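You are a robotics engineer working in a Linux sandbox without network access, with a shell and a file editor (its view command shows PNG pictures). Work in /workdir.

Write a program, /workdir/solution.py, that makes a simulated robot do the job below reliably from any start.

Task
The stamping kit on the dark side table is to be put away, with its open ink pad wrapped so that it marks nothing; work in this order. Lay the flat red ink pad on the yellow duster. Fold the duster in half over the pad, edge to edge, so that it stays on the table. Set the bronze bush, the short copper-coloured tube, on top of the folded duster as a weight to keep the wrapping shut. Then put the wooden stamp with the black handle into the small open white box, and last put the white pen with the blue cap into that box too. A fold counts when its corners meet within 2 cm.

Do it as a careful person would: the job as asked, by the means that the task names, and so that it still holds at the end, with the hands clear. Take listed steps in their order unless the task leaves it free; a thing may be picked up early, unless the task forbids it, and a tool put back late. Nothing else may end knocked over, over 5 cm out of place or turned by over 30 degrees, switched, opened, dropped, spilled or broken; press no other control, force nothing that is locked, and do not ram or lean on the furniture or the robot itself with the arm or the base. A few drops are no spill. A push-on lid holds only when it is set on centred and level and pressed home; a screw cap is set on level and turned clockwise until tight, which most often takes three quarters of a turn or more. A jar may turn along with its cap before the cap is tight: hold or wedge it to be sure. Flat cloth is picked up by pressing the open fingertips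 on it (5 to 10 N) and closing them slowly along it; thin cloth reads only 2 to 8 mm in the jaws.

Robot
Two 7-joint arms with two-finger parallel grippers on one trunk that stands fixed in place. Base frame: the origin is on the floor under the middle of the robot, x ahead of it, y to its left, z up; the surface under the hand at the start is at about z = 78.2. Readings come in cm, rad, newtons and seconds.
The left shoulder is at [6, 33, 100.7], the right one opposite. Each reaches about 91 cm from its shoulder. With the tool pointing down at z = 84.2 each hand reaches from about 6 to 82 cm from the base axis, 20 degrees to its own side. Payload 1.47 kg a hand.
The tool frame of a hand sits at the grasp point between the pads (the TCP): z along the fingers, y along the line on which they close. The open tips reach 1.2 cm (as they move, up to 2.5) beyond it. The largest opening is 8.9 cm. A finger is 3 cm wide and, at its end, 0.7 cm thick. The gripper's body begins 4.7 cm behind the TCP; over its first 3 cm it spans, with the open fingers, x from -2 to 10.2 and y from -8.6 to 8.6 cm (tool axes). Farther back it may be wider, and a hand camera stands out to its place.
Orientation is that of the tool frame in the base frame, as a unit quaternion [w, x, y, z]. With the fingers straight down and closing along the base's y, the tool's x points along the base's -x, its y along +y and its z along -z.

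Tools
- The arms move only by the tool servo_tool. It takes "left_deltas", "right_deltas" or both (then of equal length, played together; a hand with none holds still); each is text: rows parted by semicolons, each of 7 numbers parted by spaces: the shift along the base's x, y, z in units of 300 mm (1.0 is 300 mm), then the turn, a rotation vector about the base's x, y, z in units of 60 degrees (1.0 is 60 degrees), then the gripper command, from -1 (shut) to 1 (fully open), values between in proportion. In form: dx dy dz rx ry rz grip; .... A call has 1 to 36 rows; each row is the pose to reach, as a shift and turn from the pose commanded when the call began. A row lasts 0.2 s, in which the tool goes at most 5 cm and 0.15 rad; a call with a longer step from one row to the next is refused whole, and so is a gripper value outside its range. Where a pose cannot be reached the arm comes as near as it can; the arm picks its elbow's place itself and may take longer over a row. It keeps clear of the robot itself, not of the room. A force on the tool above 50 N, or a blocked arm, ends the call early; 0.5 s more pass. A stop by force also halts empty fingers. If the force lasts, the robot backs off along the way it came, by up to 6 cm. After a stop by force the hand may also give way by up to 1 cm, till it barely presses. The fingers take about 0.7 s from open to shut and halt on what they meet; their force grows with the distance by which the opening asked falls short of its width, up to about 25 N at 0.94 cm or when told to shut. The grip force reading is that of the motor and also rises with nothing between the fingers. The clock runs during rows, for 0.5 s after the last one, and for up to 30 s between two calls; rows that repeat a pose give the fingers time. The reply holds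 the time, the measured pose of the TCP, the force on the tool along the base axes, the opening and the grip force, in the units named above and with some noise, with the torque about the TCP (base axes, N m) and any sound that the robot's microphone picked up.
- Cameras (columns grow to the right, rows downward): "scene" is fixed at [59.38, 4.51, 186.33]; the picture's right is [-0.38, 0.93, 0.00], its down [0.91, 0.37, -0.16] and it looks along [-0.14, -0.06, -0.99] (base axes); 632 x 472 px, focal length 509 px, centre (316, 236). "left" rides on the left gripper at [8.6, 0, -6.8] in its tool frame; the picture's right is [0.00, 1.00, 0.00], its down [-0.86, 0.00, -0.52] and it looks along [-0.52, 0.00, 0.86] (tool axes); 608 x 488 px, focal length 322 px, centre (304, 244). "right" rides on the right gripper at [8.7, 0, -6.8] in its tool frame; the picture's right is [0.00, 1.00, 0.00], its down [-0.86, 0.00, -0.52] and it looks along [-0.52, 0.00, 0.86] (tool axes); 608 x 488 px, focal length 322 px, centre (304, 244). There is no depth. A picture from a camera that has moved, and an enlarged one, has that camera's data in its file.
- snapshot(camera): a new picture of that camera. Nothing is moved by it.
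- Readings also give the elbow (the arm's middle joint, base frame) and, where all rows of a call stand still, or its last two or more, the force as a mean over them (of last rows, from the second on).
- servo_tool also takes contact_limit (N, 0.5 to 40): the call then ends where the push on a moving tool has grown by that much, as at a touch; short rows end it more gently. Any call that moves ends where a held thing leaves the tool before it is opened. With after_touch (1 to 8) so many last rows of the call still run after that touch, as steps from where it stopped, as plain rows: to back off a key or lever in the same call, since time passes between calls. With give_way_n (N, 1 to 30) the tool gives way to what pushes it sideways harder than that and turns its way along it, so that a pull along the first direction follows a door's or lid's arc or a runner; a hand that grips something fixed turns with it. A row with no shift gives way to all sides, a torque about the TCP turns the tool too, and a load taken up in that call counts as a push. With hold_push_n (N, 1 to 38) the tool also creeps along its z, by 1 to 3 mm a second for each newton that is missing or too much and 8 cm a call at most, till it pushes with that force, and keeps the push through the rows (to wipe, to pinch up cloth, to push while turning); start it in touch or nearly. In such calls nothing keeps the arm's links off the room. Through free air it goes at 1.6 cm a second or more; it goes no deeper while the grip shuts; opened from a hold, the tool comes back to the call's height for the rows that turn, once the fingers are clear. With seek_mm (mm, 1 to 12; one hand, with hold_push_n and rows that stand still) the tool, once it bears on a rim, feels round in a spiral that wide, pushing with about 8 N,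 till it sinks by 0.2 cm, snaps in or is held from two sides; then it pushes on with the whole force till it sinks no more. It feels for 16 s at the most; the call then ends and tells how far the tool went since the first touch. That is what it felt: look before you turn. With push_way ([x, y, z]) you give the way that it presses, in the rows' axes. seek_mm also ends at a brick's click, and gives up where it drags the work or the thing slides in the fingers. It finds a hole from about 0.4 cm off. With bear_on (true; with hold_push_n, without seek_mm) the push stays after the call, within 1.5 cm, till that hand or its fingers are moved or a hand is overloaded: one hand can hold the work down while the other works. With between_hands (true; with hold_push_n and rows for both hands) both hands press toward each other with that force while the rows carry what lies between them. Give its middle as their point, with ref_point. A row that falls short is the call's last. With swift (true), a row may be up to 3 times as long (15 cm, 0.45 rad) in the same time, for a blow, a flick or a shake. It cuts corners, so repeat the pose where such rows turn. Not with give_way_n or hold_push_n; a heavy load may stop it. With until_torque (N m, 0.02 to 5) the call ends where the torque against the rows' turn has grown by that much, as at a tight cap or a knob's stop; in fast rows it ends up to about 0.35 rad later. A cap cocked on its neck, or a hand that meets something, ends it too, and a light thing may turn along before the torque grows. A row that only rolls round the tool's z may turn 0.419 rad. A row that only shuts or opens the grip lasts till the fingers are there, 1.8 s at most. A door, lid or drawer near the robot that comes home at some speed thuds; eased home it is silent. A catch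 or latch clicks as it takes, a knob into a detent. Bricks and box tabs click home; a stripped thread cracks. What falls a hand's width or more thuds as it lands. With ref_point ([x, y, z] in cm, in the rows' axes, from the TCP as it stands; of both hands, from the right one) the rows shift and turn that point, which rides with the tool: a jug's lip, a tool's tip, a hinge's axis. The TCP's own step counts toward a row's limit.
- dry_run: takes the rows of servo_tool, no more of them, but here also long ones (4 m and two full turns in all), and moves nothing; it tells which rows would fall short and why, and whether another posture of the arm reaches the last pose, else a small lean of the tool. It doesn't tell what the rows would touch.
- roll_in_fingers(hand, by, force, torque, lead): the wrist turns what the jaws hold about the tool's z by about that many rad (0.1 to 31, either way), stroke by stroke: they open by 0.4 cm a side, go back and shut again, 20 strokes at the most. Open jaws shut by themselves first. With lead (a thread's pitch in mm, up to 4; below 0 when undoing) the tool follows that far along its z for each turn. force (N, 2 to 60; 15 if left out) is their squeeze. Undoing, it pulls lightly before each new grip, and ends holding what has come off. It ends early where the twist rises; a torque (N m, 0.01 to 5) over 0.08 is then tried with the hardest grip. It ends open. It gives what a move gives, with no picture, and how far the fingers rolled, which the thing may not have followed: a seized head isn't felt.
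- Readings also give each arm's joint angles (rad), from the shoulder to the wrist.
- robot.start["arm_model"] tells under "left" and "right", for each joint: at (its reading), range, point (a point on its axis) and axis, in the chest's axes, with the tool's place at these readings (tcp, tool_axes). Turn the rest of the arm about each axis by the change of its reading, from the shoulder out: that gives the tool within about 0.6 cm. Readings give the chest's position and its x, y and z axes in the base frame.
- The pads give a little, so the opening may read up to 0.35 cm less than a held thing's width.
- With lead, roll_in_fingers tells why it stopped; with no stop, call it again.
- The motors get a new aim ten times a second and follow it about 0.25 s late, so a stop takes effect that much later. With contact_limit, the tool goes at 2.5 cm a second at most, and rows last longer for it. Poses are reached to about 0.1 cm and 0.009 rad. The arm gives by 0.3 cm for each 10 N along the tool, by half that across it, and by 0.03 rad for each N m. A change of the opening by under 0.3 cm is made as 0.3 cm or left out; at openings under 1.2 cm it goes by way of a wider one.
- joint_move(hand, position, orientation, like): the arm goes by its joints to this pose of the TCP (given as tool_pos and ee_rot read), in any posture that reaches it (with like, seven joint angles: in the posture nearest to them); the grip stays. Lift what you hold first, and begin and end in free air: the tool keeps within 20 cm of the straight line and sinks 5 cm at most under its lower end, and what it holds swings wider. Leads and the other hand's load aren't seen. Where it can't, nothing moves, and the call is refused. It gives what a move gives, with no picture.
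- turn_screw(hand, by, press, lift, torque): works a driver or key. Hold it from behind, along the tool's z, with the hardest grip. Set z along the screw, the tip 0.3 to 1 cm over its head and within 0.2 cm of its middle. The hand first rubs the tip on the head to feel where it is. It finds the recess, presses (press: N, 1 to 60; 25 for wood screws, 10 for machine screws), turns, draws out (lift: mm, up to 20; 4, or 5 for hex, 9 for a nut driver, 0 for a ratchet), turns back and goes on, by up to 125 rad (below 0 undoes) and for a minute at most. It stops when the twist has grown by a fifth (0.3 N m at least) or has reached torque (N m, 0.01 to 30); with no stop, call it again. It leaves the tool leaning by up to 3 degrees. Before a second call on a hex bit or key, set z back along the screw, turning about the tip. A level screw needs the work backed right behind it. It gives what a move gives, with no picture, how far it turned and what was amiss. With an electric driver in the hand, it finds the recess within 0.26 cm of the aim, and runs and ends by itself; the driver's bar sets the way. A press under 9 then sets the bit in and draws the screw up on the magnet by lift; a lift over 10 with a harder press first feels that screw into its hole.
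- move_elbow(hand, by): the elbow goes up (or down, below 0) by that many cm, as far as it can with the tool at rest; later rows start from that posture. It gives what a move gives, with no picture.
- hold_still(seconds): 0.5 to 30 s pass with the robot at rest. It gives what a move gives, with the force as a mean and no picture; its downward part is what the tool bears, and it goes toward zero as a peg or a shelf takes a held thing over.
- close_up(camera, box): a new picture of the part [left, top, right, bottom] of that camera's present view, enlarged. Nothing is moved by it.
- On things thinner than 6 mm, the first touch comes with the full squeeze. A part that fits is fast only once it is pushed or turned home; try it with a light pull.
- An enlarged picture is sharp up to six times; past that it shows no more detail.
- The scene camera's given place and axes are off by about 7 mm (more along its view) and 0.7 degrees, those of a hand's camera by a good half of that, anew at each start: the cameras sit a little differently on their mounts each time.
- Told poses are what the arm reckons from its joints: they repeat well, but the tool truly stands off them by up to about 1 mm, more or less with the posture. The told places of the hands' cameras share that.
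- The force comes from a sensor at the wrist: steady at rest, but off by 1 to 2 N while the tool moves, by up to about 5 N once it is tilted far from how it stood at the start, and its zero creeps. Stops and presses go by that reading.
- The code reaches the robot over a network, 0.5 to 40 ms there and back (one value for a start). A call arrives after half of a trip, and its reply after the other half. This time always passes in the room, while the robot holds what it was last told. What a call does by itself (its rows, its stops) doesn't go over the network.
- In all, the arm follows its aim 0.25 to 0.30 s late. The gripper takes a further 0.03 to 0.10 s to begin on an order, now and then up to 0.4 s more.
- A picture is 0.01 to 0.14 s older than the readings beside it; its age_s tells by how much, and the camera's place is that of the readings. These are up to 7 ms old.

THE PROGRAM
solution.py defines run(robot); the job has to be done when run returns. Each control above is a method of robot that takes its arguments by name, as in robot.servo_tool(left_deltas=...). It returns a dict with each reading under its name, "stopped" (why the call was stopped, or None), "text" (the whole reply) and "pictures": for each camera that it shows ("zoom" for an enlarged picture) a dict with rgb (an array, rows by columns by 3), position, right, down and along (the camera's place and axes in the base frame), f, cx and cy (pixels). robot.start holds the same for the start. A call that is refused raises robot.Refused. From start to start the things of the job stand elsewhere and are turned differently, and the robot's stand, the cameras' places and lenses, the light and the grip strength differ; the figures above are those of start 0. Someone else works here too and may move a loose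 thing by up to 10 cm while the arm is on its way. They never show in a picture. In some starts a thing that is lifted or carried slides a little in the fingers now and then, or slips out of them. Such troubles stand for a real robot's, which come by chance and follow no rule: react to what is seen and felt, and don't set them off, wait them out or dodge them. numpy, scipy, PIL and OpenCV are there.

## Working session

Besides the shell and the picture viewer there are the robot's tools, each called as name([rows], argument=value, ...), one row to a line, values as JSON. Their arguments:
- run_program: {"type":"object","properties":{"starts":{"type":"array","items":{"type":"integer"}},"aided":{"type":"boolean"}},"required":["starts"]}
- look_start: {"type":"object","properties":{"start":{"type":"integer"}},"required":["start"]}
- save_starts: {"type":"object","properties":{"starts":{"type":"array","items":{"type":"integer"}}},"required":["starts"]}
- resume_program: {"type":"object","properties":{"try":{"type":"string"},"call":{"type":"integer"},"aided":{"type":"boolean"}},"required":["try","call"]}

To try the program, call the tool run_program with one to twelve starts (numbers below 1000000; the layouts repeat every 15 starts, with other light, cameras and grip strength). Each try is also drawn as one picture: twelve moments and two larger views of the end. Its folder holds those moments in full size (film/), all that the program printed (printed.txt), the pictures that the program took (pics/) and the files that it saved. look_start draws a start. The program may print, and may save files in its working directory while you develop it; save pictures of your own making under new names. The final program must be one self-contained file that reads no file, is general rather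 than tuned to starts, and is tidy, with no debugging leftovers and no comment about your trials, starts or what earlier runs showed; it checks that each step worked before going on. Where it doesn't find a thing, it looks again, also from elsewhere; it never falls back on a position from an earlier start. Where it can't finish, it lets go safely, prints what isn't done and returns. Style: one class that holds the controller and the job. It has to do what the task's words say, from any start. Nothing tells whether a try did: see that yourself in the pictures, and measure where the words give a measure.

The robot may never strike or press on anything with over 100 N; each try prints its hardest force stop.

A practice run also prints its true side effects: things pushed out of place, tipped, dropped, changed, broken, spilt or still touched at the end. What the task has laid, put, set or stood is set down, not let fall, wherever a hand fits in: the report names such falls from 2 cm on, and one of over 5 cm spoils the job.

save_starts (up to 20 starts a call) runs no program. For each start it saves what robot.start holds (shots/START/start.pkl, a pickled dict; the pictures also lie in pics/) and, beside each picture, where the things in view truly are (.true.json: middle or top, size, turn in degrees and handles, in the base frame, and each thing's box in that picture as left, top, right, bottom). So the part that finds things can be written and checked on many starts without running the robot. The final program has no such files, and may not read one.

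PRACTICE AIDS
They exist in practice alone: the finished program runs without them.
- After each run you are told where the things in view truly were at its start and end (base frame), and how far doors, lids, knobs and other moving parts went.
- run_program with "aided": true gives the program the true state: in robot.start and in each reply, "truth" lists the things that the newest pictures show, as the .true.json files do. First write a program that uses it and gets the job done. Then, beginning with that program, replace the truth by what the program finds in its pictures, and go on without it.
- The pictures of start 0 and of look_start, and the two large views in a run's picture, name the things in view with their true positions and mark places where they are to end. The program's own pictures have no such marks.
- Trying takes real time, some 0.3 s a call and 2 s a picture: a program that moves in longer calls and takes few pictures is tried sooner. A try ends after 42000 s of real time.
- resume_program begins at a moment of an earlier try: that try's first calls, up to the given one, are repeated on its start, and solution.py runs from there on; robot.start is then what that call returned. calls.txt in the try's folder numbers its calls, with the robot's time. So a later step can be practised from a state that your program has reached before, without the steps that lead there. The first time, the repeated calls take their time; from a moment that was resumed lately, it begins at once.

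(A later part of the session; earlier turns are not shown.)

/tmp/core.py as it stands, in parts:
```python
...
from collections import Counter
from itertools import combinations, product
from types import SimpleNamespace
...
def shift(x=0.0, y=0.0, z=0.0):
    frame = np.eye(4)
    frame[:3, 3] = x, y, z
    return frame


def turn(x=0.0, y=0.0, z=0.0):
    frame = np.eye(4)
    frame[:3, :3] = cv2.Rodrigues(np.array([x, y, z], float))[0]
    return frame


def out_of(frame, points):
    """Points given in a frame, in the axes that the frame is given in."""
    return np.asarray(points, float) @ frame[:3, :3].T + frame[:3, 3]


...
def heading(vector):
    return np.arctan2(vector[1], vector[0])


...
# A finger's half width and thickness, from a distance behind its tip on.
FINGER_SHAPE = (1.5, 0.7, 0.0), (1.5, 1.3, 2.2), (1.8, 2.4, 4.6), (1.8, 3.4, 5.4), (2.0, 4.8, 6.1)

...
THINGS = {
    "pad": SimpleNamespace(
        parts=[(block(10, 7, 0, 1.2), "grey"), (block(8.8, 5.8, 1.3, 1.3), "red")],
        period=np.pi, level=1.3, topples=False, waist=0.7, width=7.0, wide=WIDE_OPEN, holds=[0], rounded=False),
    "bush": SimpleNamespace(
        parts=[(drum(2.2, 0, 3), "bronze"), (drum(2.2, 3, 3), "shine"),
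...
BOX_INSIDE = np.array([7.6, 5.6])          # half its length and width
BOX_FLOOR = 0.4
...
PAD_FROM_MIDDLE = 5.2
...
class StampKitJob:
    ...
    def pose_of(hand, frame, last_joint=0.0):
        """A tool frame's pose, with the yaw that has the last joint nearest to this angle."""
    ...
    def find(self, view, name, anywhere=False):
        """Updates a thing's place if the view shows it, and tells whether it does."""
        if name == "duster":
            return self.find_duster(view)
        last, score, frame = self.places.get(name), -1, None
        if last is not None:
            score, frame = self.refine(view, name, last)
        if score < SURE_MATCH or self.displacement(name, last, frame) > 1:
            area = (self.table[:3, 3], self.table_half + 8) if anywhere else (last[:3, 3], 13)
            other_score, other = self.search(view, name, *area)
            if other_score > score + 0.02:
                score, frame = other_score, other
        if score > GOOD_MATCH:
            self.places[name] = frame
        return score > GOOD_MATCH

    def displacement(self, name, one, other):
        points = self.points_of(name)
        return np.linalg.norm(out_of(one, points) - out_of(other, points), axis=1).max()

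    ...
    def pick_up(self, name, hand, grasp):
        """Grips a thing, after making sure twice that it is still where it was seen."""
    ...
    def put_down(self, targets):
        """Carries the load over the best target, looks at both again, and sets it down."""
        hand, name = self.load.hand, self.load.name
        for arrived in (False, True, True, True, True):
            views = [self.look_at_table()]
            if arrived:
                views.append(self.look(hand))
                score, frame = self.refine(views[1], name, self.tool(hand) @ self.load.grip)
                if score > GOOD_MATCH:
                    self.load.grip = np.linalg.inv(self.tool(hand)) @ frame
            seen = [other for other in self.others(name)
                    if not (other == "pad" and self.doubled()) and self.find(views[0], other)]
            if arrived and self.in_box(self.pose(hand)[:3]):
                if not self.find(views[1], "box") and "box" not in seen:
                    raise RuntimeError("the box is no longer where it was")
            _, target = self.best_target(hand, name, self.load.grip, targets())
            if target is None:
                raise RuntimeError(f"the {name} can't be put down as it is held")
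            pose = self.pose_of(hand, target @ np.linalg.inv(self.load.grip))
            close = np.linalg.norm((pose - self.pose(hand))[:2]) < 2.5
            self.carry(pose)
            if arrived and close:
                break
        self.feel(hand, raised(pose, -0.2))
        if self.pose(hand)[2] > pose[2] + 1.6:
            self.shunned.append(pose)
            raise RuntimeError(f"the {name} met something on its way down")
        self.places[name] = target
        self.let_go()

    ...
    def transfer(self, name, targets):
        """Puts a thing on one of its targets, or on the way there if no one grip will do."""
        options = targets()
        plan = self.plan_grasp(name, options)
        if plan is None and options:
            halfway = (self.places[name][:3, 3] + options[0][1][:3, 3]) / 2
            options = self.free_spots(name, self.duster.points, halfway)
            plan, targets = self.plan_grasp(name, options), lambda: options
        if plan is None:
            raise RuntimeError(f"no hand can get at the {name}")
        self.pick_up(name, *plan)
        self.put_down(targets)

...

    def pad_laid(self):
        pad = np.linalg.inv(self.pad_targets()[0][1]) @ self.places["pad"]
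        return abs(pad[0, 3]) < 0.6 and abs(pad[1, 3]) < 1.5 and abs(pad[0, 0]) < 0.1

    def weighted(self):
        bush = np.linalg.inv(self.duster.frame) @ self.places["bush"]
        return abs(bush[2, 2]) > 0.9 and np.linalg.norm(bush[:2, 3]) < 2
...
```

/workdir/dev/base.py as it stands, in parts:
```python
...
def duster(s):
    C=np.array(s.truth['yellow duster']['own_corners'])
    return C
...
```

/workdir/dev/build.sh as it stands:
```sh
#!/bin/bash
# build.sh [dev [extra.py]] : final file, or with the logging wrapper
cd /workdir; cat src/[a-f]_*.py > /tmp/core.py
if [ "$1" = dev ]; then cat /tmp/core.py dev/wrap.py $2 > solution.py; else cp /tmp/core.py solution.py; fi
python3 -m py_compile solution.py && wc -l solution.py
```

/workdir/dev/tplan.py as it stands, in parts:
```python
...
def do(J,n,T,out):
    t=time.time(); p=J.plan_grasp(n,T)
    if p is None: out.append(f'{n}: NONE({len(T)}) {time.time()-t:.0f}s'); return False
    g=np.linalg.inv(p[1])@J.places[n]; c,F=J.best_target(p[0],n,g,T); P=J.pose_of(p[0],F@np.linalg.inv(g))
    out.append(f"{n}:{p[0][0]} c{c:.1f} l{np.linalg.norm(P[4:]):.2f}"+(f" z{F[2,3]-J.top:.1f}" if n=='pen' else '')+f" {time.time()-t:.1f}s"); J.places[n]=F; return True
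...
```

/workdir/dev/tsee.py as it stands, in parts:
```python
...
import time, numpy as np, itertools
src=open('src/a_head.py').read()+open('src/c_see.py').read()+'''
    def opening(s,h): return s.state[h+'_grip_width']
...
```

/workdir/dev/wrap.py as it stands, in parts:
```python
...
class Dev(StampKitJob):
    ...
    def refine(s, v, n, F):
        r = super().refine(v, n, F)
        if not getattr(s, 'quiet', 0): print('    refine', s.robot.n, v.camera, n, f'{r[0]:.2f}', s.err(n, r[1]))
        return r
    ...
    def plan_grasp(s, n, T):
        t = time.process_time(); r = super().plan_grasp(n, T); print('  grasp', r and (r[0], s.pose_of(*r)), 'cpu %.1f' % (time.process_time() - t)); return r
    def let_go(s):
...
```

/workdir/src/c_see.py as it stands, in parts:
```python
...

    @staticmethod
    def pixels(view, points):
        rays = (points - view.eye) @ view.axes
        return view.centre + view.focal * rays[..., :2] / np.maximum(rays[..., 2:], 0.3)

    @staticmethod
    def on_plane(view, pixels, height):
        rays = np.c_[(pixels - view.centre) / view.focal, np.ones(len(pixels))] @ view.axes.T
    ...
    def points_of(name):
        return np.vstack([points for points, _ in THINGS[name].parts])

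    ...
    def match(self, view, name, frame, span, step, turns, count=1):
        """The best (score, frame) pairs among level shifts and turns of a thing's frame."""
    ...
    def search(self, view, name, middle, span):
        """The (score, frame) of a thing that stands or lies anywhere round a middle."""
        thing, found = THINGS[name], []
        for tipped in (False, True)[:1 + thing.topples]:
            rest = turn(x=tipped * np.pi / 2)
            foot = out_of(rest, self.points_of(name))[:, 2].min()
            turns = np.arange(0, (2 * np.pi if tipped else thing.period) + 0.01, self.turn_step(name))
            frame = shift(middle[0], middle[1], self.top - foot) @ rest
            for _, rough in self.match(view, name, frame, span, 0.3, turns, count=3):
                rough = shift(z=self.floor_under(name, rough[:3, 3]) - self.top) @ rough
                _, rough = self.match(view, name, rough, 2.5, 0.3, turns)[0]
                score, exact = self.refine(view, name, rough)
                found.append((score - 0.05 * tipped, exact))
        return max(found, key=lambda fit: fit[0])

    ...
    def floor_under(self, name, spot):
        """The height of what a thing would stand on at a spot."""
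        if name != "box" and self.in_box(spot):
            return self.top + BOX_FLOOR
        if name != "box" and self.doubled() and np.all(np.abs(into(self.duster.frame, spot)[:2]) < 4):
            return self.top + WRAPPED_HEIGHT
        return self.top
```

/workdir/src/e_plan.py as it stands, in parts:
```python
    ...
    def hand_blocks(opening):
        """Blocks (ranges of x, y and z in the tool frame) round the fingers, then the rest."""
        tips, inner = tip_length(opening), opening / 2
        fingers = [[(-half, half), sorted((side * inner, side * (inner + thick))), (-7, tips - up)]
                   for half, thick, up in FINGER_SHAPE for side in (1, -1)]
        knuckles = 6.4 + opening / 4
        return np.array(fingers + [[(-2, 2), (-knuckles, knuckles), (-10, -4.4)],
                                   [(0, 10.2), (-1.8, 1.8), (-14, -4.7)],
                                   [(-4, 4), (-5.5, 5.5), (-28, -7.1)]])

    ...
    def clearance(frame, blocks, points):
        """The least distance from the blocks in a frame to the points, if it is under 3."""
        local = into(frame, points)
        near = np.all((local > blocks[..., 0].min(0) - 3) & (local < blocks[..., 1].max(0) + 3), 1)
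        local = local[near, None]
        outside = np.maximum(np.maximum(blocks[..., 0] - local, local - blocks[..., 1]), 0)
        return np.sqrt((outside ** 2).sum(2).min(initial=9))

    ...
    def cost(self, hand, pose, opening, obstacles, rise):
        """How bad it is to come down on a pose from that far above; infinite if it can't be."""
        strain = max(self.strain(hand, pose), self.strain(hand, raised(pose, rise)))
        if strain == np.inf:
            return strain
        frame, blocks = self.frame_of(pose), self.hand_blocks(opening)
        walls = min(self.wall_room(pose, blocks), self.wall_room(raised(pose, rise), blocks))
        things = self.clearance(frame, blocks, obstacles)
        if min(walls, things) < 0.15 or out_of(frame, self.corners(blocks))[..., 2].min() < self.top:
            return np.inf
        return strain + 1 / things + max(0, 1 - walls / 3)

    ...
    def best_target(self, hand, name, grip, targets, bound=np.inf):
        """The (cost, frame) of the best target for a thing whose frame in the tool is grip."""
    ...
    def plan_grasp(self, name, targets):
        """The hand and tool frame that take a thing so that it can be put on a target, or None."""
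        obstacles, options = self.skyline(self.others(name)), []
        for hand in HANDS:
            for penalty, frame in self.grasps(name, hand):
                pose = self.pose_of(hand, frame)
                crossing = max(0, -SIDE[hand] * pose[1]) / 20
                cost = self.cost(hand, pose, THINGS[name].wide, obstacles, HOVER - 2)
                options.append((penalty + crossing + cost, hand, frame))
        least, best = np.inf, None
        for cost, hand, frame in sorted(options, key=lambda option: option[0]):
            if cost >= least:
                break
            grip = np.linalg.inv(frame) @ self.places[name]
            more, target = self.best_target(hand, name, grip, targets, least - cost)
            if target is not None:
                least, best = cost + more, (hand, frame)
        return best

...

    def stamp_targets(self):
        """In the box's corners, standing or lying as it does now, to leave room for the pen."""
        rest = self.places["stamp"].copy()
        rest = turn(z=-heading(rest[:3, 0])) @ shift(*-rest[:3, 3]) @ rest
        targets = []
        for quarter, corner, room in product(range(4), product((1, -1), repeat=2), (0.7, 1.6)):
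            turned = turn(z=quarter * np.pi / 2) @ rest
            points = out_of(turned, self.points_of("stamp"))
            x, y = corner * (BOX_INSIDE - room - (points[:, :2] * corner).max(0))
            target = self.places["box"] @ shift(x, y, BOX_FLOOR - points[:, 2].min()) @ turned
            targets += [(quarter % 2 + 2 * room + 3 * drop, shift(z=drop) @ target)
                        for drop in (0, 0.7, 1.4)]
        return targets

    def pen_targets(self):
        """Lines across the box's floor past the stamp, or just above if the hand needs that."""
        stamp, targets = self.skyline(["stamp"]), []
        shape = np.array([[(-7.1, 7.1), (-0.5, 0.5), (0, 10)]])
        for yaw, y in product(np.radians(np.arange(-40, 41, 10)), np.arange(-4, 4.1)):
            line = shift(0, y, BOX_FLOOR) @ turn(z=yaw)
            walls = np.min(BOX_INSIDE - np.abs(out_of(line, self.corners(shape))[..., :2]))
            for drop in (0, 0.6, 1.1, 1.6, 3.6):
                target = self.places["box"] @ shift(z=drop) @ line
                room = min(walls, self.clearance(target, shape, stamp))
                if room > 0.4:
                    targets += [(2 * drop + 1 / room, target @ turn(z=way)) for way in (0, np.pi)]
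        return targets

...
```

```bash
cd /workdir && cat > dev/ed.py <<'E'
import glob
def sub(old,new,count=1):
    hits=[p for p in sorted(glob.glob('/workdir/src/*.py')+['/workdir/dev/wrap.py']) if old in open(p).read()]
    assert len(hits)==1 and (count==0 or open(hits[0]).read().count(old)==count),(hits,old)
    s=open(hits[0]).read(); open(hits[0],'w').write(s.replace(old,new))
def method(name,new):
    """replace a whole method (without its decorator)"""
    import re
    for p in sorted(glob.glob('/workdir/src/*.py')):
        s=open(p).read(); m=re.search(r'^    def %s\(.*?(?=\n\n    (?:def |@|# ---)|\n\n\ndef |\n?\Z)'%name,s,re.S|re.M)
        if m: open(p,'w').write(s[:m.start()]+new.strip('\n')+s[m.end():]); return
    raise KeyError(name)
E
python3 - <<'E'
import sys; sys.path.insert(0,'dev')
from ed import *
method('pad_laid','''
    def pad_laid(self):
        pad = np.linalg.inv(self.duster.frame) @ self.places["pad"]
        return (abs(pad[0, 3] + PAD_FROM_MIDDLE) < 0.6 and abs(pad[1, 3]) < 1.5
                and abs(pad[0, 0]) < 0.1)
''')
sub('''            if other_score > score + 0.02:
                score, frame = other_score, other
''','''            if other_score > score + 0.02:
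                score, frame = other_score, other if last is None else self.aligned(name, other, last)
''')
sub('''    def displacement(self''','''    @staticmethod
    def aligned(name, frame, like):
        """Of the frames in which a thing looks the same as in this one, the nearest to another."""
        angle, period = heading(like[:3, 0] @ frame[:3, :3]), THINGS[name].period
        return frame @ turn(z=period * round(angle / period) if period else angle)

    def displacement(self''')
sub('''            rest = turn(x=tipped * np.pi / 2)
            foot = out_of(rest, self.points_of(name))[:, 2].min()
''','')
sub('''            frame = shift(middle[0], middle[1], self.top - foot) @ rest
''','''            frame = self.settled(name, shift(*middle) @ turn(x=tipped * np.pi / 2))
''')
sub('''                rough = shift(z=self.floor_under(name, rough[:3, 3]) - self.top) @ rough
                _, rough = self.match(view, name, rough, 2.5, 0.3, turns)[0]
''','''                _, rough = self.match(view, name, self.settled(name, rough), 2.5, 0.3, turns)[0]
''')
open('src/c_see.py','a').write('''
    def settled(self, name, frame):
        """A thing's frame, lowered or raised till the thing rests on what is under it."""
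        foot = out_of(frame, self.points_of(name))[:, 2].min()
        return shift(z=self.floor_under(name, frame[:3, 3]) - foot) @ frame
''')
sub("self.places[name] = target\n","self.places[name] = self.settled(name, target)\n")
sub("FINGER_SHAPE = (1.5, 0.7, 0.0), (1.5, 1.3, 2.2), (1.8, 2.4, 4.6), (1.8, 3.4, 5.4), (2.0, 4.8, 6.1)","FINGER_SHAPE = ((1.5, 0.7, 0.0), (1.5, 1.3, 2.2), (1.8, 2.4, 4.6), (1.8, 3.4, 5.4),\n                (1.8, 4.1, 6.0), (1.8, 5.1, 6.45))")
sub('''(-10, -4.4)],''','''(-10, -4.35)],''')
sub('''[(-4, 4), (-5.5, 5.5), (-28, -7.1)]])''','''[(-2.6, 2.6), (-5.5, 5.5), (-15, -7.1)],
                                   [(-4, 4), (-3.5, 3.5), (-28, -7.1)]])''')
sub("return strain + 1 / things +","return strain + 0.6 / things +")
sub("for drop in (0, 0.6, 1.1, 1.6, 3.6):","for drop in (0, 0.45, 0.9, 1.5, 3.6):")
sub("(2 * drop + 1 / room, target","(3 * drop + 1 / room, target")
method('stamp_targets','''
    def stamp_targets(self):
        """In the box's corners, standing or lying as it does now, and best out of the pen's way."""
        rest = self.places["stamp"]
        rest = turn(z=-heading(rest[:3, 0])) @ shift(*-rest[:3, 3]) @ rest
        for_pen = np.vstack([self.hand_blocks(2.2), [[(-9, 9), (-0.5, 0.5), (-5, 6)]]])
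        plan, targets = self.plan_grasp("pen", self.pen_targets()), []
        for quarter, corner, room in product(range(4), product((1, -1), repeat=2), (0.6, 1.6)):
            turned = turn(z=quarter * np.pi / 2) @ rest
            points = out_of(turned, self.points_of("stamp"))
            x, y = corner * (BOX_INSIDE - room - (points[:, :2] * corner).max(0))
            spot = self.places["box"] @ shift(x, y, BOX_FLOOR - points[:, 2].min())
            in_way = plan and self.clearance(plan.release, for_pen, out_of(spot, points)) < 0.4
            targets += [(4 * bool(in_way) + quarter % 2 + 2 * room + 3 * drop,
                         shift(z=drop) @ spot @ turned) for drop in (0, 0.7, 1.4)]
        return targets
''')
sub('''                least, best = cost + more, (hand, frame)
''','''                least = cost + more
                best = SimpleNamespace(hand=hand, grasp=frame, release=target @ np.linalg.inv(grip))
''')
sub('"""The hand and tool frame that take a thing so that it can be put on a target, or None."""','"""The hand, and its tool frames, that best take a thing to a target; or None."""')
sub("self.pick_up(name, *plan)","self.pick_up(name, plan.hand, plan.grasp)")
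sub("r and (r[0], s.pose_of(*r))","n, r and (r.hand, s.pose_of(r.hand, r.grasp), s.pose_of(r.hand, r.release))")
sub("if not getattr(s, 'quiet', 0): print","if not getattr(s, 'quiet', 0) and (v.camera != 'scene' or r[0] < .6): print")
p='dev/tplan.py'; s=open(p).read()
s=s.replace("    g=np.linalg.inv(p[1])","    p=(p.hand,p.grasp); g=np.linalg.inv(p[1])"); open(p,'w').write(s)
E
dev/build.sh dev && timeout 550 python3 dev/tplan.py | sed 's/| pad:.*stamp:/ stamp:/'
```

```text
1211 solution.py
0 [0. 0.] [] 0.0s  stamp:r c6.2 l0.00 0.3s | pen:r c4.9 l0.00 z0.9 1.2s
1 [0. 0.] [] 0.0s  stamp:r c6.2 l0.00 0.2s | pen:r c4.9 l0.00 z0.9 1.3s
2 [0. 0.] [] 0.0s  stamp:r c6.2 l0.00 0.2s | pen:r c7.3 l0.00 z0.9 1.9s
3 [0. 0.] [] 0.0s  stamp:r c6.2 l0.00 0.4s | pen:r c4.9 l0.00 z0.9 1.3s
4 [-4.61  1.13] [] 0.1s  stamp:r c6.2 l0.00 0.2s | pen:r c7.4 l0.15 z1.3 1.2s
5 [0. 0.] [] 0.0s  stamp:r c6.2 l0.00 0.3s | pen:r c4.9 l0.00 z0.9 1.2s
6 [-1.58  2.96] [] 0.1s  stamp:r c6.2 l0.00 0.3s | pen:r c4.9 l0.00 z0.9 1.2s
7 [-5.93 -1.74] ['pen'] 0.4s | pen:r c2.8 l0.00 z0.0 0.1s  stamp:r c6.2 l0.00 0.2s | pen:r c8.4 l0.30 z1.3 0.8s
8 [-1.5   0.06] [] 0.0s  stamp:r c6.2 l0.00 0.3s | pen:r c5.5 l0.00 z0.9 1.6s
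9 [0. 0.] [] 0.0s  stamp:r c6.2 l0.00 0.2s | pen:r c4.9 l0.00 z0.9 1.4s
10 [-11.21   7.37] ['pen'] 0.6s | pen:r c2.5 l0.00 z0.0 0.1s  stamp:r c5.5 l0.45 0.4s | pen:r c4.2 l0.30 z0.4 0.4s
11 [0. 0.] ['bush'] 0.3s | bush:r c0.9 l0.00 0.1s  stamp:r c6.2 l0.00 0.4s | pen:r c5.5 l0.00 z0.9 1.5s
12 [0. 0.] [] 0.0s  stamp:r c6.4 l0.00 0.3s | pen:r c8.2 l0.15 z1.9 2.4s
13 [0. 0.] [] 0.0s  stamp:r c6.2 l0.00 0.5s | pen:r c5.9 l0.00 z0.9 1.7s
14 [0. 0.] [] 0.0s  stamp:r c6.2 l0.00 0.3s | pen:r c4.9 l0.00 z0.9 1.3s
22 [0. 0.] [] 0.0s  stamp:r c6.2 l0.00 0.2s | pen:r c5.6 l0.00 z0.9 1.1s
23 [-5.94  1.72] ['bush'] 0.5s | bush:r c1.4 l0.00 0.1s  stamp:r c6.2 l0.00 0.4s | pen:r c6.9 l0.15 z1.3 1.5s
25 [-11.21   7.37] ['pen'] 0.6s | pen:r c2.5 l0.00 z0.0 0.1s  stamp:r c5.5 l0.45 0.4s | pen:r c4.2 l0.30 z0.4 0.5s
40 [-11.21   7.37] ['pen'] 0.6s | pen:r c2.5 l0.00 z0.0 0.1s  stamp:r c5.5 l0.45 0.4s | pen:r c4.2 l0.30 z0.4 0.4s
```

```bash
cd /workdir && python3 - <<'E'
import sys; sys.path.insert(0,'dev')
from ed import *
method('stamp_targets','''
    def stamp_targets(self):
        """In the box's corners, standing or lying as it does now, and best out of the pen's way."""
        rest = self.places["stamp"]
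        rest = turn(z=-heading(rest[:3, 0])) @ shift(*-rest[:3, 3]) @ rest
        pen, targets = self.plan_grasp("pen", self.pen_targets()), []
        for quarter, corner in product(range(4), np.array([*product((1, -1), repeat=2)])):
            turned = turn(z=quarter * np.pi / 2) @ rest
            points = out_of(turned, self.points_of("stamp"))
            x, y = corner * (BOX_INSIDE - 0.6 - (points[:, :2] * corner).max(0))
            spot = self.places["box"] @ shift(x, y, BOX_FLOOR - points[:, 2].min())
            hindrance = 0
            if pen:
                later = copy(self)
                later.places = {**self.places, "stamp": spot @ turned}
                hindrance, _ = later.best_target(pen.hand, "pen", pen.grip, later.pen_targets(), 14)
            targets += [(hindrance + 2 * inward + 3 * drop,
                         spot @ shift(*-inward * corner, drop) @ turned)
                        for inward, drop in product((0, 1), (0, 0.7, 1.4))]
        return targets
''')
sub("release=target @ np.linalg.inv(grip))","grip=grip)")
sub('"""The hand, and its tool frames, that best take a thing to a target; or None."""','"""The hand and the grasp that best take a thing to a target; or None."""')
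sub(", s.pose_of(r.hand, r.release)","")
sub("from itertools","from copy import copy\nfrom itertools")
E
dev/build.sh dev && timeout 550 python3 dev/tplan.py | sed 's/\[.*stamp:/ stamp:/'
```

```text
1216 solution.py
0  stamp:r c6.5 l0.00 0.3s | pen:r c5.5 l0.00 z1.3 0.6s
1  stamp:r c6.5 l0.00 0.2s | pen:r c5.5 l0.00 z1.3 0.7s
2  stamp:r c7.8 l0.00 0.3s | pen:r c6.5 l0.00 z1.3 0.7s
3  stamp:r c6.5 l0.00 0.4s | pen:r c5.5 l0.00 z1.3 0.6s
4  stamp:r c9.3 l0.00 0.3s | pen:r c6.4 l0.15 z1.3 0.6s
5  stamp:r c6.7 l0.00 0.4s | pen:r c5.7 l0.00 z1.3 0.6s
6  stamp:r c6.5 l0.00 0.3s | pen:r c5.5 l0.00 z1.3 0.6s
7  stamp:r c9.6 l0.15 0.2s | pen:r c7.9 l0.15 z1.9 0.7s
8  stamp:r c6.5 l0.00 0.3s | pen:r c5.5 l0.00 z1.3 0.7s
9  stamp:r c6.5 l0.00 0.2s | pen:r c5.5 l0.00 z1.3 0.7s
10  stamp:r c7.6 l0.45 0.4s | pen:r c4.2 l0.30 z0.4 0.4s
11  stamp:r c6.6 l0.00 0.3s | pen:r c5.6 l0.00 z1.3 0.7s
12  stamp:r c8.3 l0.00 0.3s | pen:r c6.4 l0.00 z1.3 0.7s
13  stamp:r c7.9 l0.00 0.5s | pen:r c5.9 l0.00 z0.9 1.7s
14  stamp:r c6.5 l0.00 0.4s | pen:r c5.5 l0.00 z1.3 0.7s
22  stamp:r c7.0 l0.00 0.2s | pen:r c5.7 l0.00 z1.3 0.5s
23  stamp:r c7.6 l0.00 0.4s | pen:r c6.1 l0.15 z0.9 1.6s
25  stamp:r c7.6 l0.45 0.4s | pen:r c4.2 l0.30 z0.4 0.5s
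40  stamp:r c7.6 l0.45 0.4s | pen:r c4.2 l0.30 z0.4 0.5s
```

run_program(starts=[0,4,7,10,12,24], aided=true)

```text
start 0: the program ran to its end; ended at 340 s after 148 calls; force stops 0; side effects: none; picture: runs/009_start0/film.png
truly, at the start (base frame, cm): red ink pad middle [41.1, 20.6, 78.8], turned -96.0 degrees; yellow duster middle [50.9, -5.2, 78.2], its own corners [[62.2, 6.0, 78.3], [40.4, 6.3, 78.3], [40.1, -15.7, 78.3], [61.9, -16.0, 78.3]], 100% lying open; side table top top [48.1, -5.0, 78.2], turned -179.0 degrees; bronze bush middle [29.1, -38.4, 79.7], turned -84.0 degrees; paid stamp middle [38.9, -37.4, 82.1], turned 82.0 degrees; small white box middle [53.4, -29.1, 81.7], turned 66.0 degrees; ballpoint pen middle [36.9, -8.8, 78.6], turned -99.0 degrees; picking list middle [58.8, 20.1, 78.2], its own corners [[47.5, 26.3, 78.2], [49.3, 11.6, 78.2], [70.1, 14.0, 78.2], [68.4, 28.7, 78.2]], 100% lying open; mini oven flex middle [71.0, -44.5, 109.4]
truly, at the end (base frame, cm): red ink pad middle [44.5, -4.7, 78.9], turned -91.0 degrees; yellow duster middle [43.9, -5.0, 78.7], its own corners [[39.9, 6.3, 79.2], [39.6, 6.3, 78.3], [39.2, -15.6, 78.3], [38.9, -15.0, 79.8]], 49% lying open; side table top top [48.1, -5.0, 78.2], turned -179.0 degrees; bronze bush middle [44.3, -4.7, 81.1], turned 38.0 degrees; paid stamp middle [49.2, -25.0, 82.5], turned -113.0 degrees; small white box middle [53.4, -29.1, 81.7], turned 66.0 degrees; ballpoint pen middle [30.0, -8.6, 78.6], turned -97.0 degrees; microwave flex middle [70.9, -42.2, 95.2]; mini oven flex middle [71.0, -44.5, 109.4]
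truly, parts that move: microwave door turns from 0 (shut) to 100 (open) degrees: 0 at the start, 0 to 0 on the way, 0 at the end

start 4: the program ran to its end; ended at 358 s after 154 calls; force stops 0; side effects: none; picture: runs/009_start4/film.png
truly, at the start (base frame, cm): red ink pad middle [36.2, 31.9, 78.5], turned 24.0 degrees; yellow duster middle [60.3, 5.3, 78.0], its own corners [[70.5, 17.6, 78.0], [48.8, 15.7, 78.0], [50.6, -6.2, 78.0], [72.3, -4.3, 78.0]], 100% lying open; side table top top [57.5, 5.3, 77.9], turned -174.0 degrees; bronze bush middle [54.0, -28.6, 79.4], turned 27.0 degrees; paid stamp middle [61.7, -24.0, 81.8], turned 63.0 degrees; small white box middle [73.7, -11.9, 81.4], turned 88.0 degrees; ballpoint pen middle [44.8, 24.4, 78.3], turned 11.0 degrees; picking list middle [65.7, 31.3, 77.9], its own corners [[53.8, 36.3, 77.9], [57.0, 21.8, 77.9], [77.5, 26.3, 77.9], [74.3, 40.8, 77.9]], 100% lying open
truly, at the end (base frame, cm): yellow duster middle [51.6, 6.1, 78.4], its own corners [[46.3, 16.8, 79.0], [46.2, 16.9, 78.0], [47.9, -4.9, 78.0], [48.2, -4.4, 79.6]], 50% lying open; side table top top [57.5, 5.3, 77.9], turned -174.0 degrees; bronze bush middle [52.3, 6.4, 80.9], turned -60.0 degrees; paid stamp middle [68.3, -13.7, 82.2], turned 84.0 degrees; small white box middle [73.7, -11.9, 81.4], turned 88.0 degrees; ballpoint pen middle [44.8, 24.4, 78.3], turned 11.0 degrees; picking list middle [65.7, 31.3, 77.9], its own corners [[53.8, 36.3, 77.9], [57.0, 21.8, 77.9], [77.5, 26.3, 77.9], [74.3, 40.8, 77.9]], 100% lying open; office light switch middle [72.5, 60.3, 115.5], turned to 50.0 degrees (shut 0.0, open 50.0)
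truly, parts that move: microwave door turns from 0 (shut) to 100 (open) degrees: 0 at the start, 0 to 0 on the way, 0 at the end; office light switch turns from 0 (shut) to 50 (open) degrees: 50 at the start, 50 to 50 on the way, 50 at the end

start 7: the program ran to its end; ended at 414 s after 186 calls; force stops 0; side effects: none; picture: runs/009_start7/film.png
truly, at the start (base frame, cm): red ink pad middle [43.6, 14.2, 78.6], turned -34.0 degrees; yellow duster middle [66.1, -2.7, 78.0], its own corners [[76.8, 9.2, 78.0], [55.0, 8.2, 78.0], [55.9, -13.8, 78.0], [77.7, -12.8, 78.0]], 100% lying open; side table top top [63.3, -2.6, 77.9], turned -176.0 degrees; bronze bush middle [47.6, -22.3, 79.4], turned 47.0 degrees; paid stamp middle [54.7, -36.7, 81.8], turned -170.0 degrees; small white box middle [77.4, -27.4, 81.4], turned 35.0 degrees; ballpoint pen middle [44.0, -12.9, 78.4], turned 27.0 degrees
truly, at the end (base frame, cm): yellow duster middle [54.6, -3.2, 78.4], its own corners [[49.7, 7.6, 79.0], [49.5, 7.9, 78.0], [50.3, -14.0, 78.0], [50.6, -13.6, 79.2]], 50% lying open; side table top top [63.3, -2.6, 77.9], turned -176.0 degrees; bronze bush middle [55.0, -3.2, 80.9], turned 78.0 degrees; paid stamp middle [72.2, -26.0, 82.2], turned -51.0 degrees; small white box middle [77.4, -27.4, 81.4], turned 35.0 degrees; ballpoint pen middle [56.3, -24.6, 78.4], turned 26.0 degrees; picking list middle [72.6, 23.1, 77.9], its own corners [[60.9, 28.5, 78.0], [63.5, 14.0, 77.9], [84.2, 17.6, 77.9], [81.6, 32.2, 77.9]], 100% lying open
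truly, parts that move: microwave door turns from 0 (shut) to 100 (open) degrees: 0 at the start, 0 to 0 on the way, 0 at the end

start 10: the program ran to its end; ended at 410 s after 177 calls; force stops 0; side effects: none; picture: runs/009_start10/film.png
truly, at the start (base frame, cm): red ink pad middle [51.7, 25.5, 79.4], turned -101.0 degrees; yellow duster middle [71.7, -4.8, 78.8], its own corners [[84.1, 5.3, 78.8], [62.4, 7.7, 78.9], [59.8, -14.2, 78.8], [81.5, -16.6, 78.9]], 100% lying open; side table top top [68.9, -4.3, 78.8], turned 175.0 degrees; bronze bush middle [58.0, -23.7, 80.2], turned -162.0 degrees; paid stamp middle [48.1, -35.4, 82.6], turned 169.0 degrees; small white box middle [79.8, -34.2, 82.2], turned -2.0 degrees; ballpoint pen middle [52.4, -5.1, 79.2], turned -117.0 degrees
truly, at the end (base frame, cm): red ink pad middle [53.6, -2.3, 79.5], turned 83.0 degrees; yellow duster middle [52.7, -2.3, 79.3], its own corners [[49.1, 9.2, 80.2], [49.6, 9.3, 78.8], [47.0, -12.4, 78.8], [46.9, -12.0, 79.8]], 49% lying open; side table top top [68.9, -4.3, 78.8], turned 175.0 degrees; bronze bush middle [53.3, -2.5, 81.7], turned 71.0 degrees; paid stamp middle [47.7, -35.2, 82.6], turned 170.0 degrees; small white box middle [79.8, -34.2, 82.2], turned -2.0 degrees; ballpoint pen middle [64.2, -28.5, 79.2], turned -118.0 degrees; microwave door middle [49.8, -65.8, 101.1], turned to 0.0 degrees (shut 0.0, open 100.0); water bottle middle [36.2, -68.8, 100.7], turned 175.0 degrees; microwave flex middle [87.9, -43.6, 95.8]; water bottle cap middle [36.2, -68.8, 116.5], turned 175.0 degrees
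truly, parts that move: microwave door turns from 0 (shut) to 100 (open) degrees: 0 at the start, 0 to 0 on the way, 0 at the end; mini oven door turns from 0 (shut) to 88 (open) degrees: -0 at the start, -0 to -0 on the way, -0 at the end

start 12: the program ran to its end; ended at 381 s after 168 calls; force stops 0; side effects: none; picture: runs/009_start12/film.png
truly, at the start (base frame, cm): red ink pad middle [42.0, 22.2, 79.6], turned -151.0 degrees; yellow duster middle [56.2, -0.3, 79.0], its own corners [[66.3, 12.1, 79.0], [44.6, 10.0, 79.0], [46.5, -11.9, 79.0], [68.2, -9.9, 79.0]], 100% lying open; side table top top [53.4, -0.4, 78.9], turned -173.0 degrees; bronze bush middle [36.7, -13.4, 80.4], turned 173.0 degrees; paid stamp middle [39.2, -32.6, 82.8], turned -172.0 degrees; small white box middle [71.4, -27.2, 82.4], turned -27.0 degrees; ballpoint pen middle [43.0, -15.3, 79.4], turned 106.0 degrees; picking list middle [61.4, 25.7, 78.9], its own corners [[49.5, 30.6, 79.0], [52.8, 16.2, 78.9], [73.2, 20.8, 78.9], [70.0, 35.2, 78.9]], 100% lying open; office light switch middle [68.0, 54.7, 116.5], turned to 50.0 degrees (shut 0.0, open 50.0)
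truly, at the end (base frame, cm): yellow duster middle [48.7, 3.5, 79.5], its own corners [[43.0, 14.2, 80.0], [43.2, 14.3, 79.0], [45.2, -7.5, 79.0], [45.3, -7.2, 80.0]], 50% lying open; side table top top [53.4, -0.4, 78.9], turned -173.0 degrees; bronze bush middle [49.1, 4.0, 81.9], turned 149.0 degrees; paid stamp middle [70.8, -33.0, 83.2], turned 152.0 degrees; small white box middle [71.5, -27.2, 82.4], turned -27.0 degrees; ballpoint pen middle [43.0, -15.3, 79.4], turned 106.0 degrees; picking list middle [61.4, 25.7, 78.9], its own corners [[49.5, 30.6, 79.0], [52.8, 16.2, 78.9], [73.2, 20.8, 78.9], [70.0, 35.2, 78.9]], 100% lying open; office light switch middle [68.0, 54.7, 116.5], turned to 50.0 degrees (shut 0.0, open 50.0)
truly, parts that move: office light switch turns from 0 (shut) to 50 (open) degrees: 50 at the start, 50 to 50 on the way, 50 at the end; microwave door turns from 0 (shut) to 100 (open) degrees: 0 at the start, 0 to 0 on the way, 0 at the end

start 24: the program ran to its end; ended at 230 s after 107 calls; force stops 0; side effects: none; picture: runs/009_start24/film.png
truly, at the start (base frame, cm): red ink pad middle [28.4, 19.7, 79.2], turned -86.0 degrees; yellow duster middle [52.4, -3.8, 78.6], its own corners [[62.9, 8.2, 78.6], [41.2, 7.0, 78.7], [42.3, -15.0, 78.6], [64.1, -13.8, 78.7]], 100% lying open; side table top top [49.6, -3.8, 78.6], turned -175.0 degrees; bronze bush middle [36.7, -16.7, 80.1], turned 164.0 degrees; paid stamp middle [33.1, -37.7, 82.5], turned -35.0 degrees; small white box middle [52.6, -27.1, 82.1], turned 70.0 degrees; ballpoint pen middle [28.9, 3.4, 79.0], turned 35.0 degrees; picking list middle [58.6, 22.0, 78.6], its own corners [[46.9, 27.3, 78.6], [49.6, 12.8, 78.6], [70.2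, 16.7, 78.6], [67.5, 31.2, 78.6]], 100% lying open
truly, at the end (base frame, cm): red ink pad middle [47.7, -3.7, 79.3], turned -88.0 degrees; yellow duster middle [46.8, -4.1, 79.1], its own corners [[41.6, 6.6, 79.6], [41.5, 6.9, 78.7], [42.8, -15.0, 78.6], [43.1, -14.4, 80.1]], 50% lying open; side table top top [49.6, -3.8, 78.6], turned -175.0 degrees; bronze bush middle [47.4, -4.0, 81.5], turned 18.0 degrees; paid stamp middle [58.5, -27.1, 82.9], turned -109.0 degrees; small white box middle [52.6, -27.1, 82.1], turned 70.0 degrees; ballpoint pen middle [52.7, -26.9, 79.4], turned 131.0 degrees
truly, parts that move: microwave door turns from 0 (shut) to 100 (open) degrees: 0 at the start, 0 to 0 on the way, 0 at the end
```

```bash
cd /workdir && for s in 0 4 7 10 12 24; do echo "== $s"; grep -h -E "STEP|Trying|Not done|Error|corner|slide|let go" runs/009_start$s/log.txt | cut -c1-130; grep -B1 CLOTH runs/009_start$s/log.txt | tail -2; done; grep -A12 -m1 "put the pen" runs/009_start4/log.txt | cut -c1-120;  grep -A12 -m1 "put the stamp" runs/009_start10/log.txt | cut -c1-120
```

```text
== 0
STEP 13 27.2 move the pen aside cpu 0.8
Trying to move the pen aside: stopped in row 3 (right hand): the held thing left the tool; the commanded pose is now the measured 
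STEP 25 53.7 move the pen aside cpu 0.8
  let go pen [29.87 -8.61 80.74 -1.7   0.    0.  ] foot -0.32 tilt 120
STEP 41 81.8 lay the pad on the duster cpu 0.0
Trying to lay the pad on the duster: stopped in row 9 (left hand): the held thing left the tool; the commanded pose is now the mea
STEP 53 108.1 draw the duster within reach cpu 0.0
  slide [-1.5   0.05  0.  ]
STEP 60 126.4 lay the pad on the duster cpu 0.0
  let go pad [44.38 -4.57 80.26  4.69  0.01 -0.01] foot 0.08 tilt 0
STEP 76 157.7 fold the duster cpu 0.0
  corner left 1 before [ 0.05 -0.21] now [ 0.05 -0.09]
  corner right 1 before [-0.39 -0.17] now [-0.27 -0.17]
  corner left -1 before [-0.61  0.19] now [-0.01  0.07]
  corner right -1 before [-0.81  0.01] now [-0.21  0.13]
STEP 91 190.7 set the bush on the duster cpu 0.0
  let go bush [44.29 -4.82 82.74 -0.04  0.01 -0.  ] foot 1.38 tilt 1
STEP 107 223.6 put the stamp into the box cpu 0.0
  let go stamp [ 49.   -25.06  85.96  -0.37  -0.    -0.01] foot 0.38 tilt 1
STEP 127 276.0 put the stamp into the box cpu 0.0
Trying to put the stamp into the box: the stamp is no longer where it was
STEP 136 302.5 put the stamp into the box cpu 0.0
Trying to put the stamp into the box: the stamp is no longer where it was
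STEP 145 328.8 put the stamp into the box cpu 0.0
Trying to put the stamp into the box: the stamp is no longer where it was
Not done: put the stamp into the box
  duster [44.21 -5.06] depths [ 9.39 10.11] widths [22.2 22.1] area 219
  CLOTH seen L [0.3 0.  0.9] R [-0.3  0.6  1.5] gap 0.95 1.64 top 1.7
== 4
STEP 13 28.5 draw the duster within reach cpu 0.0
  slide [-3.12  1.24  0.  ]
STEP 20 51.5 lay the pad on the duster cpu 0.0
  let go pad [52.19  6.74 80.11  1.66  0.01  0.  ] foot 0.03 tilt 0
STEP 36 81.3 fold the duster cpu 0.0
  corner left 1 before [ 0.23 -0.23] now [0.11 0.01]
  corner right 1 before [-0.13 -0.05] now [-0.13 -0.17]
  corner left -1 before [-0.29  0.23] now [ 0.07 -0.01]
  corner right -1 before [-0.57  0.07] now [0.03 0.07]
STEP 51 114.1 set the bush on the duster cpu 0.0
  let go bush [52.32  6.33 82.62 -3.07 -0.    0.  ] foot 1.43 tilt 0
STEP 67 145.7 put the stamp into the box cpu 0.0
  let go stamp [ 68.27 -13.75  85.8   -3.27   0.01  -0.  ] foot 0.33 tilt 0
Trying to look at the table: the stamp is nowhere to be seen
Trying to look at the table: the stamp is nowhere to be seen
Trying to look at the table: the stamp is nowhere to be seen
Trying to look at the table: the stamp is nowhere to be seen
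Not done: look at the table
  duster [51.88  6.24] depths [9.61 9.48] widths [22.49 22.14] area 216
  CLOTH seen L [ 0.1 -0.1  1. ] R [0.3 0.5 1.6] gap 1.01 1.70 top 1.6
== 7
STEP 13 28.2 move the pen aside cpu 0.9
  let go pen [ 56.31 -24.62  80.5   -2.7    0.01   0.  ] foot -0.08 tilt 0
STEP 29 66.1 draw the duster within reach cpu 0.1
  slide [-5.99 -0.28  0.  ]
STEP 36 85.7 lay the pad on the duster cpu 0.0
Trying to lay the pad on the duster: stopped in row 10 (left hand): the held thing left the tool; the commanded pose is now the me
STEP 48 106.3 lay the pad on the duster cpu 0.0
  let go pad [54.99 -3.24 80.27  1.63  0.01  0.  ] foot 0.02 tilt 0
STEP 64 133.8 fold the duster cpu 0.0
  corner left 1 before [ 0.04 -0.29] now [ 0.04 -0.17]
  corner right 1 before [-0.02 -0.01] now [-0.02 -0.13]
  corner left -1 before [-0.74 -0.13] now [-0.14 -0.37]
  corner right -1 before [-0.58 -0.19] now [0.02 0.05]
STEP 79 166.5 set the bush on the duster cpu 0.0
  let go bush [54.93 -3.2  82.57 -3.1  -0.    0.  ] foot 1.42 tilt 0
STEP 95 198.7 put the stamp into the box cpu 0.0
  let go stamp [ 72.2  -26.25  85.82  -5.67   0.12   0.09] foot 0.32 tilt 2
Trying to look at the table: the stamp is nowhere to be seen
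Trying to look at the table: the stamp is nowhere to be seen
Trying to look at the table: the stamp is nowhere to be seen
Trying to look at the table: the stamp is nowhere to be seen
Not done: look at the table
  duster [54.79 -3.27] depths [9.72 9.84] widths [22.22 21.98] area 220
  CLOTH seen L [ 0.2 -0.3  1. ] R [0.3 0.4 1.2] gap 1.06 1.30 top 1.6
== 10
STEP 13 27.4 move the pen aside cpu 1.2
  let go pen [ 64.25 -28.63  81.47  -2.06   0.     0.  ] foot -0.15 tilt 0
STEP 29 65.6 draw the duster within reach cpu 0.2
  slide [-13.38   1.78   0.  ]
STEP 36 88.1 lay the pad on the duster cpu 0.0
  let go pad [53.35 -2.23 81.    1.45  0.   -0.01] foot -0.05 tilt 0
STEP 52 120.0 fold the duster cpu 0.0
  corner left 1 before [-0.26  0.  ] now [-0.02  0.  ]
  corner right 1 before [0.18 0.08] now [ 0.18 -0.16]
  corner left -1 before [-0.64 -0.14] now [-0.16 -0.14]
  corner right -1 before [-0.32 -0.16] now [0.04 0.2 ]
STEP 67 153.5 set the bush on the duster cpu 0.0
  let go bush [53.21 -2.52 83.45 -3.26  0.    0.  ] foot 1.35 tilt 0
STEP 83 184.4 put the stamp into the box cpu 0.0
Trying to put the stamp into the box: stopped in row 9 (right hand): the arm was blocked (forearm on something outside); the comma
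STEP 104 233.8 put the stamp into the box cpu 0.0
Trying to put the stamp into the box: stopped in row 7 (right hand): the arm was blocked (forearm on something outside); the comma
STEP 131 301.7 put the stamp into the box cpu 0.0
Trying to put the stamp into the box: stopped in row 9 (right hand): the arm was blocked (forearm on something outside); the comma
STEP 158 364.6 put the stamp into the box cpu 0.0
Trying to put the stamp into the box: the stamp met something on its way down
Not done: put the stamp into the box
  duster [52.95 -2.51] depths [10.3 10. ] widths [21.73 21.34] area 213
  CLOTH seen L [-0.5 -0.1  1.4] R [-0.1  0.4  1. ] gap 1.49 1.08 top 1.6
== 12
STEP 13 26.9 draw the duster within reach cpu 0.3
  slide [-1.87  4.36  0.  ]
STEP 20 50.2 lay the pad on the duster cpu 0.0
Trying to lay the pad on the duster: the pad is no longer where it was
STEP 29 64.9 lay the pad on the duster cpu 0.0
  let go pad [49.05  3.86 81.03  1.64  0.01  0.  ] foot 0.02 tilt 0
STEP 45 90.9 fold the duster cpu 0.0
  corner left 1 before [-0.29  0.17] now [ 0.07 -0.07]
  corner right 1 before [-0.25 -0.13] now [ 0.11 -0.13]
  corner left -1 before [-0.77 -0.35] now [-0.05 -0.11]
  corner right -1 before [-0.87  0.19] now [ 0.09 -0.17]
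STEP 60 123.8 set the bush on the duster cpu 0.0
  let go bush [49.22  3.93 83.56 -3.03 -0.    0.  ] foot 1.42 tilt 0
STEP 76 153.7 put the stamp into the box cpu 0.0
  let go stamp [ 70.8  -33.03  86.72  -2.08  -0.    -0.01] foot 0.32 tilt 0
Trying to look at the table: the stamp is nowhere to be seen
Trying to look at the table: the stamp is nowhere to be seen
Trying to look at the table: the stamp is nowhere to be seen
Trying to look at the table: the stamp is nowhere to be seen
Not done: look at the table
  duster [48.83  3.79] depths [9.44 9.36] widths [22.67 21.48] area 213
  CLOTH seen L [-0.2 -0.1  1. ] R [0.1 0.3 1. ] gap 1.02 1.05 top 1.6
== 24
STEP 13 28.6 lay the pad on the duster cpu 0.0
Trying to lay the pad on the duster: the pad is no longer where it was
STEP 22 48.8 lay the pad on the duster cpu 0.0
  let go pad [47.59 -3.69 80.77  1.6   0.01 -0.  ] foot -0.02 tilt 0
STEP 38 76.3 fold the duster cpu 0.0
  corner left 1 before [-0.12  0.01] now [0.12 0.01]
  corner right 1 before [-0.24 -0.07] now [ 0.12 -0.07]
  corner left -1 before [-0.28  0.11] now [-0.04 -0.13]
  corner right -1 before [-0.2  -0.07] now [0.04 0.05]
STEP 53 109.2 set the bush on the duster cpu 0.0
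  let go bush [47.36 -4.05 83.19 -3.07 -0.    0.01] foot 1.38 tilt 0
STEP 69 139.8 put the stamp into the box cpu 0.0
  let go stamp [ 58.5  -27.15  86.42  -3.5    0.01   0.  ] foot 0.38 tilt 0
STEP 91 192.9 put the pen into the box cpu 0.0
  let go pen [ 52.59 -27.01  82.39  -0.86   0.01   0.  ] foot 1.08 tilt 1
STEP 107 230.4 None cpu 0.0
  duster [47.06 -4.09] depths [9.48 9.72] widths [22.14 21.89] area 211
  CLOTH seen L [ 0.1 -0.3  0.9] R [0.3 0.6 1.5] gap 0.95 1.64 top 1.5
STEP 83 184.4 put the stamp into the box cpu 0.0
  grasp pen ('right', array([ 63.98, -28.7 ,  81.81,  -2.05,   0.15,   0.01])) cpu 1.1
  grasp stamp ('right', array([ 47.54, -35.5 ,  86.12,  -1.77,   0.3 ,  -0.02])) cpu 0.4
      . 84 191.2 r [ 47.51 -35.52  13.03] w 5.17 F [0.1, 0.4, -0.1] el [3.41, -53.69, 122.02] q7 -0.689 
    refine 85 right stamp 0.74 err [-0.04 -0.06  0.1 ] -3 tilt 0
      . 86 192.4 r [ 47.53 -35.43  11.25] w 5.17 F [0.0, 0.3, -0.2] el [4.01, -52.81, 122.79] q7 -0.607 
      . 87 195.1 r [ 47.51 -35.37   7.26] w 5.17 F [0.0, 0.2, -0.1] el [5.88, -52.5, 123.21] q7 -0.559 
    refine 88 right stamp 0.70 err [-0.04  0.06  0.1 ] -3 tilt 0
      . 89 196.9 r [ 47.59 -35.39   7.3 ] w 2.75 F [-0.1, 0.0, -0.2] el [5.88, -52.5, 123.21] q7 -0.56 
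  grasp pen ('right', array([ 63.98, -28.7 ,  81.81,  -2.05,   0.15,   0.01])) cpu 1.3
      . 91 203.8 r [ 78.59 -29.82  19.62] w 2.75 F [0.2, 0.2, -0.6] el [30.8, -41.09, 114.99] q7 -1.134 
    refine 93 right stamp 0.70 err [-0.1   0.    0.04] -3 tilt 1
    refine 93 scene box 0.39 err [ 0.06 -0.04  0.15] -0 tilt 0
```

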